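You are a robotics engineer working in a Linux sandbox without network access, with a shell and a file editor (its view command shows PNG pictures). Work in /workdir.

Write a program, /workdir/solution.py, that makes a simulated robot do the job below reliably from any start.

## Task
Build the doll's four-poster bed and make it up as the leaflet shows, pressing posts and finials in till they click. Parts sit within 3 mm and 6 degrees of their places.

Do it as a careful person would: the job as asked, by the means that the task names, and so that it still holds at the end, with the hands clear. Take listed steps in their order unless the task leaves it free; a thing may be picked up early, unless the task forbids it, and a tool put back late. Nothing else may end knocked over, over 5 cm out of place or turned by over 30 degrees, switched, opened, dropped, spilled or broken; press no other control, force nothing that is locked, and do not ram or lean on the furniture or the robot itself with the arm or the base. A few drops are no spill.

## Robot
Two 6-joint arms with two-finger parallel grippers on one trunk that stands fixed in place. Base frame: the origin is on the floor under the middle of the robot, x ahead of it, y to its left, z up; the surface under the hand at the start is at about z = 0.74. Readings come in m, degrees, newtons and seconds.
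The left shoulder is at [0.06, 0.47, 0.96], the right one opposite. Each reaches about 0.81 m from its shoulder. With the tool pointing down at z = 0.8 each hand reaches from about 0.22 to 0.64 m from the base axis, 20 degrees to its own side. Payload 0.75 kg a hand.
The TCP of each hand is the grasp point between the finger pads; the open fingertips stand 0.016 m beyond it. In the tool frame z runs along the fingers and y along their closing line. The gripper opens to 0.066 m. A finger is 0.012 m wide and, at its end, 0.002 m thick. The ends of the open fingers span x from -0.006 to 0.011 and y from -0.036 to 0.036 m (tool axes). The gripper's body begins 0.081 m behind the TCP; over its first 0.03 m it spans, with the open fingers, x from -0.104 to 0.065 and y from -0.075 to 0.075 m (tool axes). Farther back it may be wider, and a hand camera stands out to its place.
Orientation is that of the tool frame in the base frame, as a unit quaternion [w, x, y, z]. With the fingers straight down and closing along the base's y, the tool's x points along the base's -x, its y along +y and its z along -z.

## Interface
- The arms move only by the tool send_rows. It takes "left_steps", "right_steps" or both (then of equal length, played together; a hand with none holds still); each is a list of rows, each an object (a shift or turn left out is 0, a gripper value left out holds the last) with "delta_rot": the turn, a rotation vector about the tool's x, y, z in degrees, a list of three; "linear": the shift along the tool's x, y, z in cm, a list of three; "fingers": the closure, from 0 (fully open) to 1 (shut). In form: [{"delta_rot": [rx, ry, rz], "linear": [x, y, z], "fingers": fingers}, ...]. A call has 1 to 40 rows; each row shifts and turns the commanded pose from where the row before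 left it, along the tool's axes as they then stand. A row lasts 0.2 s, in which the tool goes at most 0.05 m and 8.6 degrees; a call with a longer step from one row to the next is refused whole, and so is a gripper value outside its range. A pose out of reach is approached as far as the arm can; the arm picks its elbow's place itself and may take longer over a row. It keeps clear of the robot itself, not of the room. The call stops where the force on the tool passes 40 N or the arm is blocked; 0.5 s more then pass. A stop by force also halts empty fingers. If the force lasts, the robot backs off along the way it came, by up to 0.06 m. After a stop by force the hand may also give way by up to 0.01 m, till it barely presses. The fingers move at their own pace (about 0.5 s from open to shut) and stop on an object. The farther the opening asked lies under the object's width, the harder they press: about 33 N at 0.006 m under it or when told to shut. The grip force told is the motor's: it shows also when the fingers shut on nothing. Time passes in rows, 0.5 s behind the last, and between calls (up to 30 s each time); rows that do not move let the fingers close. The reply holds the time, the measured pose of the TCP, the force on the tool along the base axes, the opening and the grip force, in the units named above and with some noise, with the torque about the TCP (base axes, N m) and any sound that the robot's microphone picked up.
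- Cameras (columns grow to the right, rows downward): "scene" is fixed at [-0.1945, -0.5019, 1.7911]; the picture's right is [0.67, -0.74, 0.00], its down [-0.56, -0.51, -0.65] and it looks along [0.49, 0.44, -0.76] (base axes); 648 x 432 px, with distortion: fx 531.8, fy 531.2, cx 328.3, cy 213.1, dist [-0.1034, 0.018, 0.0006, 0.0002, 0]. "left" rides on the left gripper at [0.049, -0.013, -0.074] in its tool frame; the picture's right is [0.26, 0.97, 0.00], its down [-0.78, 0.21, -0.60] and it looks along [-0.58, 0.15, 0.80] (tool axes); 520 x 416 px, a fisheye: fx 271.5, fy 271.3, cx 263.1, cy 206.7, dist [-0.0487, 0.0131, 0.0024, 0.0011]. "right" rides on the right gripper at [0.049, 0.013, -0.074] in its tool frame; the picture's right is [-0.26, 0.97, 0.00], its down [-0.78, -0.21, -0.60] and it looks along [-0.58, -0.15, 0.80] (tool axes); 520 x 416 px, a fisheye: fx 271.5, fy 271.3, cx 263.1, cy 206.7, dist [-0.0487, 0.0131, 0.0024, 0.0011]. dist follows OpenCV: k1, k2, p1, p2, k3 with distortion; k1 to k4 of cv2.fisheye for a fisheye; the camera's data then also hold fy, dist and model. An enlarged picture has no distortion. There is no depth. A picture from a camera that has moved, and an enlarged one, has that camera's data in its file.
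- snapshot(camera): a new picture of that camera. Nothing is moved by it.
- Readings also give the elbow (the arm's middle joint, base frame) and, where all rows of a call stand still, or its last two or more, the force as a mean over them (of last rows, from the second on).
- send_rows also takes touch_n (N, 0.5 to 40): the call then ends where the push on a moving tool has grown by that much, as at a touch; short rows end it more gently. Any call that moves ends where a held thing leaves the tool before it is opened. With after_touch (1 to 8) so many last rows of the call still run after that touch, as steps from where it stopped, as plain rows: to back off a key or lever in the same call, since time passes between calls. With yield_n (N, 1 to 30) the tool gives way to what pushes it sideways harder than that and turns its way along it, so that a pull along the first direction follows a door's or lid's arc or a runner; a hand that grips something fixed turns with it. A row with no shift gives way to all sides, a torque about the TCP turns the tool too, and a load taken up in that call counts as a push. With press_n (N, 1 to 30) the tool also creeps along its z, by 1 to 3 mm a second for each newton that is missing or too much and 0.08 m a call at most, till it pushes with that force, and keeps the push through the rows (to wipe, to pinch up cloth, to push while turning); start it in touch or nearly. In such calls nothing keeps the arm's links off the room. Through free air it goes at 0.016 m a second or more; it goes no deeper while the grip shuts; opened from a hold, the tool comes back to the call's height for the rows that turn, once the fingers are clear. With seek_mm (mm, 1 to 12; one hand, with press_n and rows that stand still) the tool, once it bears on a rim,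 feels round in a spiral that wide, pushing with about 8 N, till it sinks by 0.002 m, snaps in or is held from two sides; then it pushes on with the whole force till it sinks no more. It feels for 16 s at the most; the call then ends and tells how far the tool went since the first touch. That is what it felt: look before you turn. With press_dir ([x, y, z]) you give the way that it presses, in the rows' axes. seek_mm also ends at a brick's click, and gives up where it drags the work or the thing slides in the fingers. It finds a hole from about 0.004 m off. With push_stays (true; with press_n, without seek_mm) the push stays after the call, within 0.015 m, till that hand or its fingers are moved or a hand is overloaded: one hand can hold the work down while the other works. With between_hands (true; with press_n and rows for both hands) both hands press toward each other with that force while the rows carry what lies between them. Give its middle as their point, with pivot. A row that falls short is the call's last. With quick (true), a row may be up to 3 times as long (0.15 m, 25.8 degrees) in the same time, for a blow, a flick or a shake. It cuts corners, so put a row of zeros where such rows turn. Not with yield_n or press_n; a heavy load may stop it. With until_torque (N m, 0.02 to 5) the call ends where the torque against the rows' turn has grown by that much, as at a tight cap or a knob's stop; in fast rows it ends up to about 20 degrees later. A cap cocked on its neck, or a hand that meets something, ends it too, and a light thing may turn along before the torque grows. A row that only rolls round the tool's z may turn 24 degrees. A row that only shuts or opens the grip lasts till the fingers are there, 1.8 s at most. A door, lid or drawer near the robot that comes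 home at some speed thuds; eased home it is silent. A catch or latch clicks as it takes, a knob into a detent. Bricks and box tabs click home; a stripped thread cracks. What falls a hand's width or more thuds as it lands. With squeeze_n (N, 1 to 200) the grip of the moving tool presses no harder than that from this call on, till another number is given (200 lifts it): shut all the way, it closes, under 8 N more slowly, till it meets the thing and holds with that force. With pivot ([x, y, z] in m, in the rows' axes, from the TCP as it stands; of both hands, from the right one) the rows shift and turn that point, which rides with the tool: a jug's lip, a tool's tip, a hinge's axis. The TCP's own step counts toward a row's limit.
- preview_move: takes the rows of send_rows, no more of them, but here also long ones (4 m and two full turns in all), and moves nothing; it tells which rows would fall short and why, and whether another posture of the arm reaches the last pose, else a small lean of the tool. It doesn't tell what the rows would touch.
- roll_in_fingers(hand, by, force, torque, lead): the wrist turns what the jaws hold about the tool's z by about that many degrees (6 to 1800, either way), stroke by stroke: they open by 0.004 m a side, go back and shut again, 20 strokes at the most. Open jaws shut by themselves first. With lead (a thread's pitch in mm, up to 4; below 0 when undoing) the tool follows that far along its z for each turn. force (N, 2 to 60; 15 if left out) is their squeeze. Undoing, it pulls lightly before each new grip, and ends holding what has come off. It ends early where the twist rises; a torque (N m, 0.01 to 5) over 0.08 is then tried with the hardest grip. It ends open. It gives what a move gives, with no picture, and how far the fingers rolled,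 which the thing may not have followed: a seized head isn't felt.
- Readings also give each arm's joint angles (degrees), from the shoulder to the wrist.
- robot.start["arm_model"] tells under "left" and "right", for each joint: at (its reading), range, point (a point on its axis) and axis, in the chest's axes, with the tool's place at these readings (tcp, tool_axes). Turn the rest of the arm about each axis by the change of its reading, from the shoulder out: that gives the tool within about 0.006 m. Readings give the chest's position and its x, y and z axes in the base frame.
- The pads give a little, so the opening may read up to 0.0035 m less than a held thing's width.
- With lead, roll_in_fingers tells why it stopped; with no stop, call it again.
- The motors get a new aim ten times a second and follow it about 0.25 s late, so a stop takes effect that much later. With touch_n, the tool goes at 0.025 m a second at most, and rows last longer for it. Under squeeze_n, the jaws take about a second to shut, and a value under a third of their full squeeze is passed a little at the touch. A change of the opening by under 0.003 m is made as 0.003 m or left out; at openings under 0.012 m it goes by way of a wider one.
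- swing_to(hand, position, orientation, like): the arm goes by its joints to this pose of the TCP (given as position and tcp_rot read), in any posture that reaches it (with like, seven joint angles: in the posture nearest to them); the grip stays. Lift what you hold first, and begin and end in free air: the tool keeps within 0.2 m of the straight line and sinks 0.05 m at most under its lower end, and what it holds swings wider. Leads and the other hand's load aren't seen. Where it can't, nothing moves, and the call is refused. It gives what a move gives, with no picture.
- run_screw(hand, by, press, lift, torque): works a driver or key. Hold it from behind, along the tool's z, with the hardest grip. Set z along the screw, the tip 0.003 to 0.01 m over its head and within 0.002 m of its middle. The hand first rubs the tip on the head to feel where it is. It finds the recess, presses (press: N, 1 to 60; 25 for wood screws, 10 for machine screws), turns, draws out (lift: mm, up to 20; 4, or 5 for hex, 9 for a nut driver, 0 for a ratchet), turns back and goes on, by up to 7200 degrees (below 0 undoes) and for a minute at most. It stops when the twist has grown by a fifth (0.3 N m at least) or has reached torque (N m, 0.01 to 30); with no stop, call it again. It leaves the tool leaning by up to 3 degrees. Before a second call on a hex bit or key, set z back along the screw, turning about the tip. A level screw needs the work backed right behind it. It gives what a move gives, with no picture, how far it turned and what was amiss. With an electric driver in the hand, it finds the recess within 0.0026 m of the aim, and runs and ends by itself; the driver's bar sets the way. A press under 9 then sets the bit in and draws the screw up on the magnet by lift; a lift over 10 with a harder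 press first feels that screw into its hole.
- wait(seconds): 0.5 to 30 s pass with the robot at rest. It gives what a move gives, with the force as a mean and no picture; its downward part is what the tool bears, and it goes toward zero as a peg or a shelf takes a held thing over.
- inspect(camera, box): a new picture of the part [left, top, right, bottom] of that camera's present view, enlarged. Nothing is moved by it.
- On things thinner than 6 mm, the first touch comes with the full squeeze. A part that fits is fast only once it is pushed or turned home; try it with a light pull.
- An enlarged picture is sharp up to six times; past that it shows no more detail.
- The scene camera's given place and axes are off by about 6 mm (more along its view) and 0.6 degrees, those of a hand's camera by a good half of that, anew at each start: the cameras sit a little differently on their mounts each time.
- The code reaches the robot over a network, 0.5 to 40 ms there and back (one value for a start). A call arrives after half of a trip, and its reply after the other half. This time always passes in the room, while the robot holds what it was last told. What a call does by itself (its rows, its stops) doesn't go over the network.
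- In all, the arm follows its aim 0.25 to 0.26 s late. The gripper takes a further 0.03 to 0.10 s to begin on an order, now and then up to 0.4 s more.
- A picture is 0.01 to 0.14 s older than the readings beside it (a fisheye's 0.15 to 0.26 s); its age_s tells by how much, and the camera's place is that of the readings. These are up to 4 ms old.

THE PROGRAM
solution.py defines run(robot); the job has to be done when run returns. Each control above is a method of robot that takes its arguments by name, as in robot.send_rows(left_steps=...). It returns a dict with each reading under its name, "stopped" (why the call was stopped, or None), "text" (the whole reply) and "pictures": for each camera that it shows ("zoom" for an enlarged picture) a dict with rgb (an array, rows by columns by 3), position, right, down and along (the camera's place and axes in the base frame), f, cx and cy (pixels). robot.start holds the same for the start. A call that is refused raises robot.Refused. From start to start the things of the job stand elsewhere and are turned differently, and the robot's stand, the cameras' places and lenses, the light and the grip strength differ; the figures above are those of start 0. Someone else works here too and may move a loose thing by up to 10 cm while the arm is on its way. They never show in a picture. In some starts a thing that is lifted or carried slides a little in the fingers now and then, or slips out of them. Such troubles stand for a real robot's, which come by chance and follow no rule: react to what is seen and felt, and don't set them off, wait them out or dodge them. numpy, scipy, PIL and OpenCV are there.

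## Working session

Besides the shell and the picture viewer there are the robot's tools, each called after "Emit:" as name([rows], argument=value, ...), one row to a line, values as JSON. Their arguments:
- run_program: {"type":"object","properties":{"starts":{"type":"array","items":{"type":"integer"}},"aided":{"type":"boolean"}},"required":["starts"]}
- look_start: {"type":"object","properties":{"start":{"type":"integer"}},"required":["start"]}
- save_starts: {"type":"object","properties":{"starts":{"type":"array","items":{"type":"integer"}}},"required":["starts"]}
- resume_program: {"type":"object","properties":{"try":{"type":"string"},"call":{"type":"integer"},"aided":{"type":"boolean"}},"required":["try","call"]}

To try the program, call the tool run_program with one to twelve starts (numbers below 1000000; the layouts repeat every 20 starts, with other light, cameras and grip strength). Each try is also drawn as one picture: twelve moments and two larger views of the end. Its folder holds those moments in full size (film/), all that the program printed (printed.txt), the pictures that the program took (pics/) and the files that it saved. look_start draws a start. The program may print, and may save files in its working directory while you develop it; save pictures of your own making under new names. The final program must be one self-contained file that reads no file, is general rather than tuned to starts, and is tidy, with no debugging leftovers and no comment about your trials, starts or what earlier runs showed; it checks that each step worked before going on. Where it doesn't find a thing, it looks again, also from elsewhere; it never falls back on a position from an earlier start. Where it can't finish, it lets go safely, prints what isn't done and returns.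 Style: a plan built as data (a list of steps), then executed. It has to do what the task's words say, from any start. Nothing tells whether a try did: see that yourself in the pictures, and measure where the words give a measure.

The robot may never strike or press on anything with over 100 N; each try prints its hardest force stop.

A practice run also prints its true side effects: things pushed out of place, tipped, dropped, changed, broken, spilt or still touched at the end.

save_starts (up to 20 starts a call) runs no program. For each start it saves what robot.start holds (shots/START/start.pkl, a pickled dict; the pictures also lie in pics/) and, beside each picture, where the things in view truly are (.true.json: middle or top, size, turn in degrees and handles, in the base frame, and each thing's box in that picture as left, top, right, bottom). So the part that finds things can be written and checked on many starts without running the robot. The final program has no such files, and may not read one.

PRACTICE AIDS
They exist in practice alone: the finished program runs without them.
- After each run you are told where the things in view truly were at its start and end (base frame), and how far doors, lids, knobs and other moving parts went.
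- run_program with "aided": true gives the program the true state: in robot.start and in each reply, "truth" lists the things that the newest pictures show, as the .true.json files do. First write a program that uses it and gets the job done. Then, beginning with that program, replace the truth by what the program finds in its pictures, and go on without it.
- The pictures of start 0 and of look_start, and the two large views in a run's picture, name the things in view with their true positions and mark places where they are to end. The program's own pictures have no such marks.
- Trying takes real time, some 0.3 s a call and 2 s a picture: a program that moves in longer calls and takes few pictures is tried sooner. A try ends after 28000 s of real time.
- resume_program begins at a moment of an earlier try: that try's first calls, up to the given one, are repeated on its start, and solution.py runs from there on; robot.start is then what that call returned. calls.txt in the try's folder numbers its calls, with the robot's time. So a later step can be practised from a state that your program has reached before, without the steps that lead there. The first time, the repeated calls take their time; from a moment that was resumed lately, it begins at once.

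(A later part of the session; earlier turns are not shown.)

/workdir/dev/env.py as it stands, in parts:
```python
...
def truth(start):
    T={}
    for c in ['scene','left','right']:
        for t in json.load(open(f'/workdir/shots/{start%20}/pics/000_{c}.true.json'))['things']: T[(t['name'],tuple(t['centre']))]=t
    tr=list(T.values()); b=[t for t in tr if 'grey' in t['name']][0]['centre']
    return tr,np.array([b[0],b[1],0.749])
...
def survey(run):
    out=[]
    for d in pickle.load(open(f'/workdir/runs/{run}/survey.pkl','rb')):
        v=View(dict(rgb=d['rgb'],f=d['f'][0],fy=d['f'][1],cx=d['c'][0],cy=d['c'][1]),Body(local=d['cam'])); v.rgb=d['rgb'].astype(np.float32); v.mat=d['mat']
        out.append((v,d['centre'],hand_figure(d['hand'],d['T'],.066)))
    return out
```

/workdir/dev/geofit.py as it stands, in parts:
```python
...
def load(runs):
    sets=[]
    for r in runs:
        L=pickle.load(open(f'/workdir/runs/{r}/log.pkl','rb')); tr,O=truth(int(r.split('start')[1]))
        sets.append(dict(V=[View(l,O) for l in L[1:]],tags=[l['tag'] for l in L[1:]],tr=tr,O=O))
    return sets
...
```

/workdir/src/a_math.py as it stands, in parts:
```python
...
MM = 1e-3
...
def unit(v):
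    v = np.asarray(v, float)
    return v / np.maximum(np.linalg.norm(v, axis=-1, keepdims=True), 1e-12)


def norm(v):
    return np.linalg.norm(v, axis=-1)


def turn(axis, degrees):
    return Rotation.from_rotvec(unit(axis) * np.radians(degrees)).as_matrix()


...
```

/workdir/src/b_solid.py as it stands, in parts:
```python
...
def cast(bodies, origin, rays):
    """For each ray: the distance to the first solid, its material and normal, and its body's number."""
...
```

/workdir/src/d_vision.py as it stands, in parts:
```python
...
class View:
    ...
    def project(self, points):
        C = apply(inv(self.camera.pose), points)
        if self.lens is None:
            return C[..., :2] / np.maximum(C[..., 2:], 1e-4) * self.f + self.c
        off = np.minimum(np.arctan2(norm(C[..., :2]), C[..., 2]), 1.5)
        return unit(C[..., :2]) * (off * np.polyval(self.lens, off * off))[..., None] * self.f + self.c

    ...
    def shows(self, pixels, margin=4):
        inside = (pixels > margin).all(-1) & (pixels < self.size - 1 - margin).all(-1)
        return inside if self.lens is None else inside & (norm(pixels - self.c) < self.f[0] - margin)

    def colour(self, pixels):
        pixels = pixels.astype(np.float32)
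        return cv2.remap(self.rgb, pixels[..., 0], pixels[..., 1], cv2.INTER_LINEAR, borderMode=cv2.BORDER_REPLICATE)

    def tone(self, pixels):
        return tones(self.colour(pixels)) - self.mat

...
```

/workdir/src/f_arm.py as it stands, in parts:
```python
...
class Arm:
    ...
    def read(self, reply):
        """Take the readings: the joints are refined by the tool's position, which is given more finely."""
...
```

```bash
cd /workdir; cat dev/env.py dev/rec.py dev/dry.py dev/xs.py dev/idtest.py dev/build.sh; ls runs; ls runs/021_start0 runs/021_start0/pics | head -60
```

```text
import pickle,sys,json,glob,time,os
for f in sorted(glob.glob('/workdir/src/[a-z]_*.py')): exec(compile(open(f).read(),f,'exec'))
np.set_printoptions(precision=4,suppress=True,linewidth=200)
sys.path.insert(0,'/workdir/dev')
from mont import mont
def truth(start):
    T={}
    for c in ['scene','left','right']:
        for t in json.load(open(f'/workdir/shots/{start%20}/pics/000_{c}.true.json'))['things']: T[(t['name'],tuple(t['centre']))]=t
    tr=list(T.values()); b=[t for t in tr if 'grey' in t['name']][0]['centre']
    return tr,np.array([b[0],b[1],0.749])
def readpose(p,O=0): return frame(p['position']-O,Rotation.from_matrix(np.c_[p['right'],p['down'],p['along']]).as_matrix())
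def draw(v,bodies,fitted,k=1.5,reach=3):
    im=cv2.resize(v.rgb.astype(np.uint8),None,fx=k,fy=k,interpolation=cv2.INTER_CUBIC)
    P,u,n,m,o=outline(v,bodies,fitted,4)
    if not len(P): return im
    off,s=find_edges(v,u,n,m,reach)
    for j,x in enumerate(u): cv2.circle(im,tuple(((x+0.5)*k*16-8).astype(int)),12,(0,255,0) if abs(off[j])<1.2 and s[j]>.12 else (255,0,255),-1,cv2.LINE_AA,4)
    return im
def calls(run):
    f=open(f'/workdir/runs/{run}/calls.pkl' if '/' not in run else run+'/calls.pkl','rb'); L=[]
    while True:
        try: L.append(pickle.load(f))
        except EOFError: return L
def pics(run): return [(k,n,a,next(iter(r['pictures'].values()))) for k,(n,a,r) in enumerate(calls(run)) if n in('snapshot','inspect') and isinstance(r,dict)]
KIND={'linen trundle':'trundle','striped mattress':'mattress','patchwork quilt':'quilt','bed pillow':'pillow','canopy frame':'canopy','brass finial':'finial','bed post':'post','headboard':'headboard','footboard':'footboard'}
LYING=frame([0,0,.0059],turn(Y,90))
def middle_of(kind): P=np.concatenate([s.points for s in SHAPES[kind]]); return (P.min(0)+P.max(0))/2
def survey(run):
    out=[]
    for d in pickle.load(open(f'/workdir/runs/{run}/survey.pkl','rb')):
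        v=View(dict(rgb=d['rgb'],f=d['f'][0],fy=d['f'][1],cx=d['c'][0],cy=d['c'][1]),Body(local=d['cam'])); v.rgb=d['rgb'].astype(np.float32); v.mat=d['mat']
        out.append((v,d['centre'],hand_figure(d['hand'],d['T'],.066)))
    return out
# dev only: records every call and reply
import pickle,time
np.set_printoptions(precision=2,suppress=True,linewidth=200)
class Recorder:
    def __init__(s,robot):
        s.robot=robot; s.start=robot.start; s.Refused=robot.Refused; s.f=open('calls.pkl','wb'); s.n=0; s.truth=robot.start.get('truth'); s.time=0; s.last=robot.start
        pickle.dump(('start',{},robot.start),s.f)
    def __getattr__(s,name):
        def call(**k):
            try: r=getattr(s.robot,name)(**k)
            except s.Refused as e: pickle.dump((name,k,str(e)),s.f); s.f.flush(); print('REFUSED',name,e); raise
            s.n+=1; pickle.dump((name,k,r),s.f); s.f.flush()
            if r.get('truth'): s.truth=r['truth']
            if 'time' in r: s.time=r['time']; s.last=r
            extra=[l for l in r['text'].split('\n') if not l.startswith(('time','left_','right_','chest','left joints','right joints'))]
            if extra and name not in('snapshot','inspect'): print(f'  [{s.n} {s.time}]',' | '.join(extra)[:200])
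            return r
        return call
def fmt(g): return f'{(g[:3]*1e3).round(1)} {np.degrees(g[3:]).round(2)}'
# replays recorded replies through solution.py (arguments are ignored)
import sys,pickle,os,numpy as np
def calls(run):
    f=open(f'/workdir/runs/{run}/calls.pkl','rb'); L=[]
    while True:
        try: L.append(pickle.load(f))
        except EOFError: return L
class End(BaseException): pass
class Replay:
    class Refused(Exception): pass
    def __init__(s,run): s.L=calls(run); s.start=s.L[0][2]; s.i=0
    def __getattr__(s,name):
        def call(**k):
            s.i+=1
            if s.i>=len(s.L): raise End('end of record')
            n,a,r=s.L[s.i]
            if n!=name or a.get('camera')!=k.get('camera'): raise End(f'call {s.i}: {name} but recorded {n}')
            if isinstance(r,str): raise s.Refused(r)
            return r
        return call
if __name__=='__main__':
    os.makedirs('/tmp/dry',exist_ok=True); os.chdir('/tmp/dry'); G={'__name__':'sol'}; exec(compile(open('/workdir/solution.py').read(),'solution.py','exec'),G)
    try: G['run'](Replay(sys.argv[1]))
    except End as e: print(e)
# survey data: saves still views + hands for offline work
def run(robot):
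    robot=Recorder(robot); R=Room(robot); S=[]
    for a in R.arms: a.offsets.base=frame([-.5,0,-.75]); a.update(); a.take_command(); a.follow([PARKED])
    for a in R.arms:
        R.calibrate(a)
        for x,y in [(.09,.1),(-.1,.1),(-.1,.33),(.09,.33)]:
            R.travel(a,R.vantage(a,np.array([x,y*a.side,0]),.3,75)); T=a.pose
            V=[R.take(a,a.picture()),R.take(a,a.picture(UPPER_PICTURE))]
            c=R.locate(V,reaches=ROUGHLY[1:]); print(c[R.board],end='')
            v=V[1]; S.append(dict(centre=np.array([x,y*a.side,0]),hand=a.hand,T=a.pose,cam=a.camera.pose,rgb=v.rgb.astype(np.float16),f=v.f,c=v.c,mat=v.mat))
        R.travel(a,PARKED)
    pickle.dump(S,open('survey.pkl','wb'))
exec(open('/workdir/dev/env.py').read())
def errs(part,tr,O):
    t=min((t for t in tr if KIND.get(t['name'])==part.kind),key=lambda t:norm(np.array(t['centre'])-O-part.centre)); return (part.centre-(np.array(t['centre'])-O))*1e3,t
def test(run):
    base=[Body(board_solids()),Body(surround_solids())]
    for x,y in POST_HOLDERS: base.append(Body(SHAPES['post'],frame([x*MM,y*MM,0])))
    for k,(x,y) in PANEL_HOLDERS.items(): base.append(Body(SHAPES[k],frame([x*MM,y*MM,0])))
    tr,O=truth(int(run.split('start')[1])); T0=time.time(); S=survey(run)
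    OV=[Overhead(v,base+hand,c,.17) for v,c,hand in S]; s=run[4:]; parts=[]
    for kind in('trundle','canopy','quilt','mattress','pillow','finial'):
        F=identify(OV,base,kind,4 if kind=='finial' else 1); base+=F; parts+=F
        g=[(q,sc,m) for q,p,sc,m in identify.tried if norm(errs(p,tr,O)[0])<10]; b=[(q,sc,m) for q,p,sc,m in identify.tried if norm(errs(p,tr,O)[0])>=10]
        s+=f" |{kind[:3]}{len(F)} "+'%.2f*%.2f'%min(g,default=(0,0,0))[1:]+'/%.1f*%.2f'%max(b,default=(0,0,0))[1:]
        for p in F:
            e,t=errs(p,tr,O); R=p.pose[:3,:3]
            if kind=='finial': tl=angle(R[:,2],Z); dy=0
            else: tl=angle(R[:,2],Z); dy=(np.degrees(np.arctan2(R[1,0],R[0,0]))-t['yaw']-90+45)%90-45
            if norm(e)>2 or abs(tl-t['tilt'])>4 or abs(dy)>2: s+=f" [{e.round(1)} {tl:.0f}/{t['tilt']} {dy:.0f}]"
    print(s,round(time.time()-T0),flush=True)
    pickle.dump([(p.kind,p.local) for p in parts],open(f'/workdir/runs/{run}/found.pkl','wb'))
if __name__=='__main__':
    import multiprocessing as mp
    cv2.setNumThreads(1)
    with mp.Pool(2) as P: P.map(test,sys.argv[1:] or sorted(os.path.basename(os.path.dirname(f)) for f in glob.glob('/workdir/runs/*/survey.pkl')))
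#!/bin/bash
# usage: build.sh [experiment files...]  -> solution.py
cd /workdir
cat src/[a-z]_*.py > solution.py
for f in "$@"; do echo >> solution.py; cat "$f" >> solution.py; done
python3 -m py_compile solution.py && wc -l solution.py
002_start1
003_start0
004_start2
005_start3
005_start7
006_start11
006_start17
006_start2
006_start4
007_start1
007_start4
008_start1
009_start1
010_start1
011_start0
012_start0
013_start2
013_start5
013_start8
014_start13
015_start1
016_start1
017_start1
018_start1
019_start0
019_start13
019_start27
019_start4
020_start35
020_start4
021_start0
021_start10
021_start13
021_start16
021_start21
021_start34
runs/021_start0:
calls.pkl
calls.txt
film
film.png
found.pkl
pics
printed.txt
solution.py
survey.pkl

runs/021_start0/pics:
000_left.json
000_left.png
000_right.json
000_right.png
000_scene.json
000_scene.png
007_left.json
007_left.png
010_zoom.json
010_zoom.png
012_zoom.json
012_zoom.png
016_left.json
016_left.png
017_zoom.json
017_zoom.png
019_left.json
019_left.png
020_zoom.json
020_zoom.png
023_left.json
023_left.png
024_zoom.json
024_zoom.png
026_left.json
026_left.png
027_zoom.json
027_zoom.png
031_right.json
031_right.png
034_zoom.json
034_zoom.png
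036_zoom.json
036_zoom.png
040_right.json
040_right.png
041_zoom.json
041_zoom.png
044_right.json
044_right.png
045_zoom.json
045_zoom.png
047_right.json
047_right.png
048_zoom.json
048_zoom.png
051_right.json
051_right.png
```

View /workdir/start0/pics/000_scene.png

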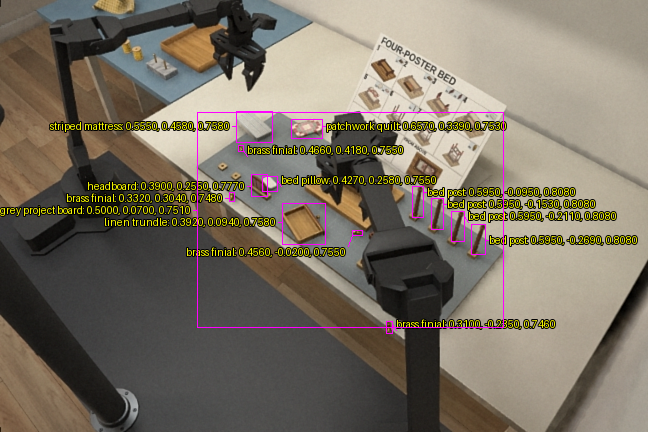

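```bash
cd /workdir; cat runs/021_start0/calls.txt | head -70; python3 - <<'E'
import json
for t in json.load(open('shots/0/pics/000_scene.true.json'))['things']: print(t)
E
```

```text
1 0.9 s swing_to
2 2.6 s send_rows
3 3.4 s swing_to
4 6.3 s send_rows
5 10.7 s send_rows
6 10.8 s snapshot
7 13.1 s send_rows
8 13.1 s inspect
9 14.3 s send_rows
10 14.4 s inspect
11 15.6 s send_rows
12 18.4 s send_rows
13 18.5 s snapshot
14 18.5 s inspect
15 22.4 s send_rows
16 22.4 s snapshot
17 22.5 s inspect
18 26.5 s send_rows
19 26.5 s snapshot
20 26.6 s inspect
21 30.1 s send_rows
22 30.1 s snapshot
23 30.2 s inspect
24 34.0 s send_rows
25 38.4 s send_rows
26 38.4 s snapshot
27 40.6 s send_rows
28 40.7 s inspect
29 41.9 s send_rows
30 41.9 s inspect
31 43.2 s send_rows
32 46.2 s send_rows
33 46.2 s snapshot
34 46.3 s inspect
35 51.5 s send_rows
36 51.6 s snapshot
37 51.6 s inspect
38 55.3 s send_rows
39 55.3 s snapshot
40 55.4 s inspect
41 59.0 s send_rows
42 59.0 s snapshot
43 59.0 s inspect
44 63.4 s send_rows
{'name': 'linen trundle', 'centre': [0.392, 0.094, 0.758], 'size': [0.104, 0.082, 0.018], 'yaw': 71.0, 'tilt': 0, 'foot_top_z': [0.749, 0.766], 'box': [282, 203, 325, 244]}
{'name': 'headboard', 'centre': [0.39, 0.255, 0.777], 'size': [0.054, 0.004, 0.056], 'yaw': -90.0, 'tilt': 0, 'foot_top_z': [0.749, 0.805], 'box': [251, 174, 267, 196]}
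{'name': 'footboard', 'centre': [0.39, -0.115, 0.766], 'size': [0.054, 0.004, 0.034], 'yaw': -90.0, 'tilt': 0, 'foot_top_z': [0.749, 0.783]}
{'name': 'striped mattress', 'centre': [0.555, 0.458, 0.758], 'size': [0.119, 0.056, 0.018], 'yaw': -99.0, 'tilt': 0, 'foot_top_z': [0.749, 0.767], 'box': [236, 111, 272, 142]}
{'name': 'patchwork quilt', 'centre': [0.657, 0.339, 0.753], 'size': [0.082, 0.056, 0.009], 'yaw': 158.0, 'tilt': 0, 'foot_top_z': [0.749, 0.758], 'box': [291, 119, 322, 138]}
{'name': 'bed pillow', 'centre': [0.427, 0.258, 0.755], 'size': [0.026, 0.044, 0.012], 'yaw': -12.0, 'tilt': 0, 'foot_top_z': [0.749, 0.761], 'box': [262, 176, 277, 191]}
{'name': 'canopy frame', 'centre': [0.487, -0.133, 0.757], 'size': [0.149, 0.085, 0.017], 'yaw': -105.0, 'tilt': 0, 'foot_top_z': [0.749, 0.766]}
{'name': 'bed post', 'centre': [0.595, -0.095, 0.808], 'size': [0.013, 0.013, 0.117], 'yaw': -90.0, 'tilt': 0, 'foot_top_z': [0.749, 0.866], 'box': [412, 186, 423, 217]}
{'name': 'bed post', 'centre': [0.595, -0.153, 0.808], 'size': [0.013, 0.013, 0.117], 'yaw': -90.0, 'tilt': 0, 'foot_top_z': [0.749, 0.866], 'box': [431, 198, 443, 229]}
{'name': 'bed post', 'centre': [0.595, -0.211, 0.808], 'size': [0.013, 0.013, 0.117], 'yaw': -90.0, 'tilt': 0, 'foot_top_z': [0.749, 0.866], 'box': [451, 211, 464, 241]}
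{'name': 'bed post', 'centre': [0.595, -0.269, 0.808], 'size': [0.013, 0.013, 0.117], 'yaw': -90.0, 'tilt': 0, 'foot_top_z': [0.749, 0.866], 'box': [471, 224, 485, 254]}
{'name': 'brass finial', 'centre': [0.332, 0.304, 0.748], 'size': [0.012, 0.012, 0.026], 'yaw': -167.0, 'tilt': 111, 'foot_top_z': [0.737, 0.759], 'box': [229, 192, 234, 201]}
{'name': 'brass finial', 'centre': [0.466, 0.418, 0.755], 'size': [0.012, 0.012, 0.026], 'yaw': -20.0, 'tilt': 90, 'foot_top_z': [0.748, 0.762], 'box': [238, 145, 243, 151]}
{'name': 'brass finial', 'centre': [0.456, -0.02, 0.755], 'size': [0.012, 0.012, 0.026], 'yaw': 33.0, 'tilt': 90, 'foot_top_z': [0.748, 0.762], 'box': [352, 230, 362, 235]}
{'name': 'brass finial', 'centre': [0.31, -0.235, 0.746], 'size': [0.012, 0.012, 0.026], 'yaw': 125.0, 'tilt': 88, 'foot_top_z': [0.738, 0.753], 'box': [386, 321, 392, 333]}
{'name': 'grey project board', 'centre': [0.5, 0.07, 0.751], 'size': [0.78, 0.32, 0.022], 'yaw': -90.0, 'tilt': 0, 'foot_top_z': [0.74, 0.762], 'box': [197, 112, 503, 327]}
```

```bash
cd /workdir; export OMP_NUM_THREADS=1 OPENBLAS_NUM_THREADS=1; cat dev/mont.py; cat > dev/a1.py <<'E'
exec(open('/workdir/dev/env.py').read())
S=survey('021_start0')
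ims=[v.rgb.astype(np.uint8) for v,c,h in S]
print(ims[0].shape)
im=np.vstack([np.hstack([cv2.resize(i,(480,353),interpolation=cv2.INTER_AREA) for i in ims[k:k+4]]) for k in (0,4)])
cv2.imwrite('/tmp/a.png',im[...,::-1])
E
python3 dev/a1.py
```

```text
import pickle,sys,numpy as np
from PIL import Image,ImageDraw
def mont(ims,out,cols=3,scale=1.0,labels=None):
    ims=[Image.fromarray(i) if isinstance(i,np.ndarray) else i for i in ims]
    if scale!=1: ims=[i.resize((int(i.width*scale),int(i.height*scale)),Image.LANCZOS) for i in ims]
    w=max(i.width for i in ims);h=max(i.height for i in ims)
    W=Image.new('RGB',(w*min(cols,len(ims)),h*((len(ims)+cols-1)//cols)))
    for k,i in enumerate(ims):
        W.paste(i,(w*(k%cols),h*(k//cols)))
        if labels: ImageDraw.Draw(W).text((w*(k%cols)+3,h*(k//cols)+3),str(labels[k]),fill=(0,255,0))
    W.save(out)
if __name__=='__main__':
    L=pickle.load(open(sys.argv[1]+'/log.pkl','rb')); idx=eval(sys.argv[2])
    mont([L[i]['rgb'] for i in idx],'/workdir/pics/a.png',int(sys.argv[3]) if len(sys.argv)>3 else 3,float(sys.argv[4]) if len(sys.argv)>4 else 1,[f"{i} {L[i].get('tag','')}" for i in idx])
(520, 520, 3)
```

View /tmp/a.png

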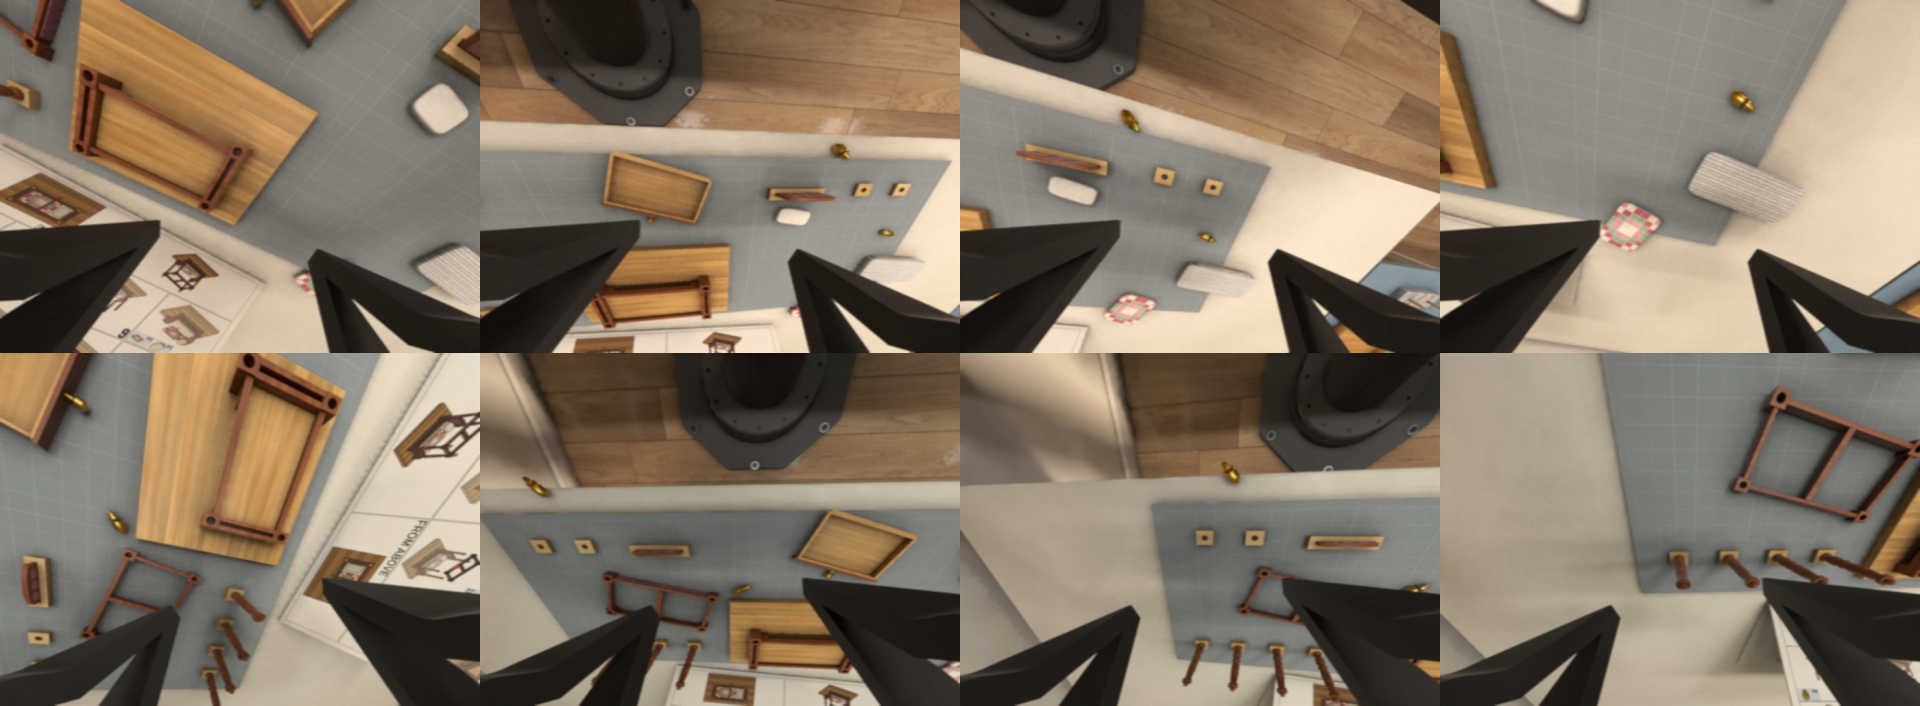

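```bash
cd /workdir; export OMP_NUM_THREADS=1 OPENBLAS_NUM_THREADS=1; cat > dev/a1.py <<'E'
exec(open('/workdir/dev/env.py').read())
rows=[]
for run in ['020_start4','020_start35','021_start0','021_start10','021_start13','021_start16','021_start21','021_start34']:
    tr,O=truth(int(run.split('start')[1])); S=survey(run); row=[]
    for name in ['striped mattress','patchwork quilt','bed pillow']:
        t=[t for t in tr if t['name']==name]
        if not t: row+= [np.zeros((150,150,3),np.uint8)]*2; continue
        c=np.array(t[0]['centre'])-O; L=[]
        for v,_,h in S:
            u=v.project(c)
            if v.shows(u,20) and cast(h,v.origin,unit(c-v.origin)[None])[0][0]>1:
                r=0.075/norm(c-v.origin)*v.f[0]
                M=np.array([[75/r,0,75-u[0]*75/r],[0,75/r,75-u[1]*75/r]])
                L.append((norm(u-[260,180]),cv2.warpAffine(v.rgb.astype(np.uint8),M,(150,150),flags=cv2.INTER_CUBIC)))
        L=[x[1] for x in sorted(L,key=lambda x:x[0])]+[np.zeros((150,150,3),np.uint8)]*2
        row+=L[:2]
    rows.append(np.hstack(row))
im=np.hstack([np.vstack(rows[:4]),np.vstack(rows[4:])])
cv2.imwrite('/tmp/a.png',im[...,::-1])
E
python3 dev/a1.py
```

```text
(no output)
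```

View /tmp/a.png

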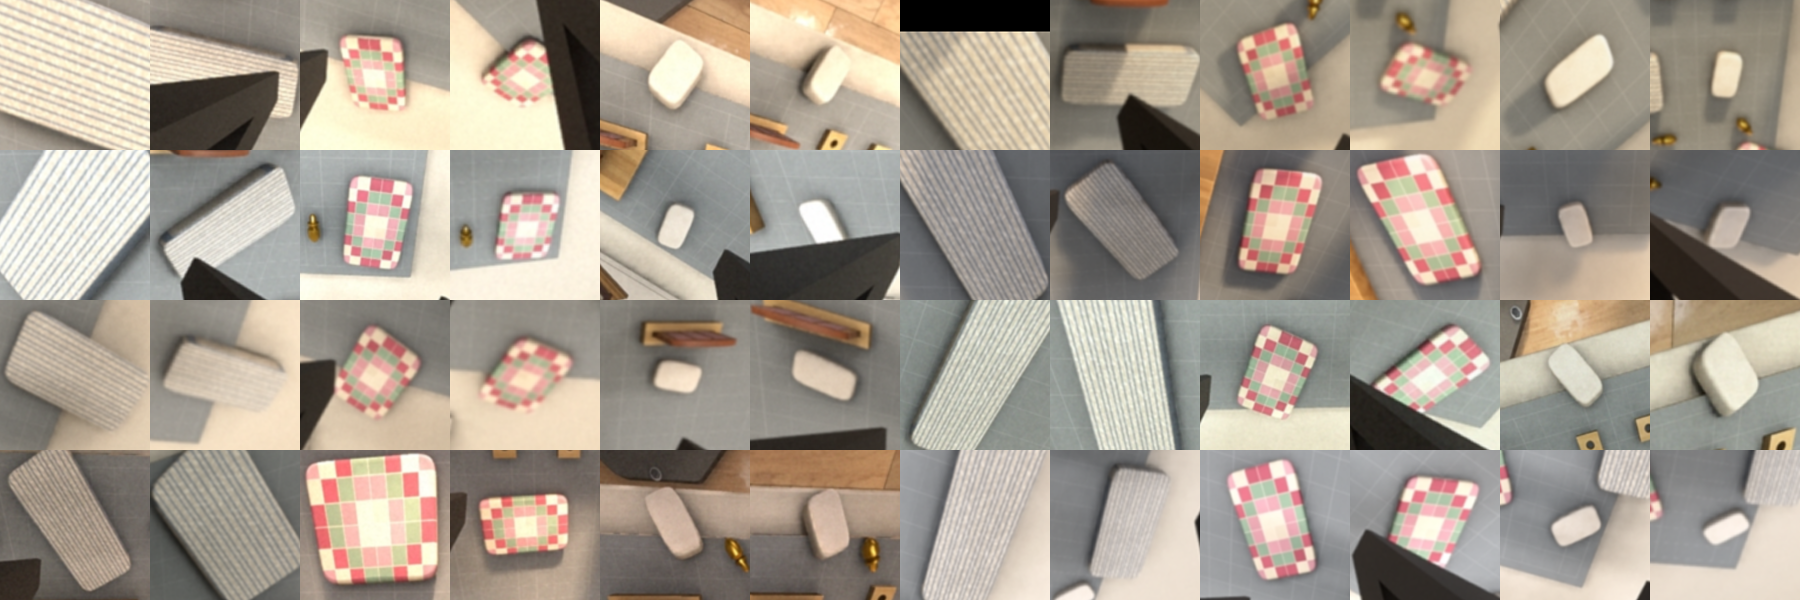

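```bash
cd /workdir; export OMP_NUM_THREADS=1 OPENBLAS_NUM_THREADS=1; cat > dev/a1.py <<'E'
exec(open('/workdir/dev/env.py').read())
ims=[]
for run,name,h in [('021_start10','patchwork quilt',.009),('021_start34','patchwork quilt',.009),('021_start16','patchwork quilt',.009),('021_start21','striped mattress',.018),('021_start21','bed pillow',.012)]:
    tr,O=truth(int(run.split('start')[1])); S=survey(run)
    t=[t for t in tr if t['name']==name][0]; c=np.array(t['centre'])-O; c[2]=h; L=[]
    for v,_,hh in S:
        u=v.project(c)
        if v.shows(u,40) and cast(hh,v.origin,unit(c-v.origin)[None])[0][0]>1: L.append((norm(c-v.origin),v))
    v=min(L,key=lambda x:x[0])[1]
    gx,gy=np.meshgrid(np.arange(-36,36,.2),np.arange(-64,64,.2))
    P=c+np.stack([gx,gy,0*gx],-1)*MM@turn(Z,t['yaw']+90).T
    im=v.colour(v.project(P)).astype(np.uint8)
    for k in range(-60,61,10): cv2.line(im,(0,int((k+64)*5)),(8,int((k+64)*5)),(0,0,255),1)
    for k in range(-30,31,10): cv2.line(im,(int((k+36)*5),0),(int((k+36)*5),8),(0,0,255),1)
    ims.append(im)
    if 'quilt' in name:
        T=v.tone(v.project(P)); print(run,[T[int((y+64)*5),int((x+36)*5)].round(2) for x,y in[(-23,-23),(-14,-23),(-5,-23),(-23,-12),(-14,-12),(-5,-12),(-23,0),(-14,0),(-5,0)]])
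cv2.imwrite('/tmp/a.png',np.hstack(ims)[...,::-1])
E
python3 dev/a1.py
```

```text
021_start10 [array([-0.05,  0.12,  0.63]), array([ 0.56, -0.07,  0.27]), array([-0.05,  0.21,  0.48]), array([ 0.61, -0.04,  0.2 ]), array([-0.05,  0.19,  0.45]), array([0.1 , 0.02, 0.54]), array([-0.05,  0.17,  0.47]), array([0.12, 0.02, 0.55]), array([-0.06,  0.03,  0.66])]
021_start34 [array([0.09, 0.1 , 0.33]), array([ 0.62, -0.11, -0.11]), array([-0.1 ,  0.15,  0.01]), array([ 0.5 , -0.05, -0.12]), array([-0.06,  0.13,  0.04]), array([ 0.29, -0.02,  0.17]), array([-0.05,  0.13,  0.12]), array([ 0.27, -0.02,  0.2 ]), array([0.05, 0.09, 0.36])]
021_start16 [array([0.08, 0.15, 0.77]), array([ 0.7 , -0.05,  0.34]), array([-0.06,  0.22,  0.49]), array([0.58, 0.03, 0.33]), array([-0.03,  0.21,  0.51]), array([0.29, 0.04, 0.64]), array([-0.  ,  0.2 ,  0.53]), array([0.31, 0.05, 0.61]), array([0.07, 0.15, 0.78])]
```

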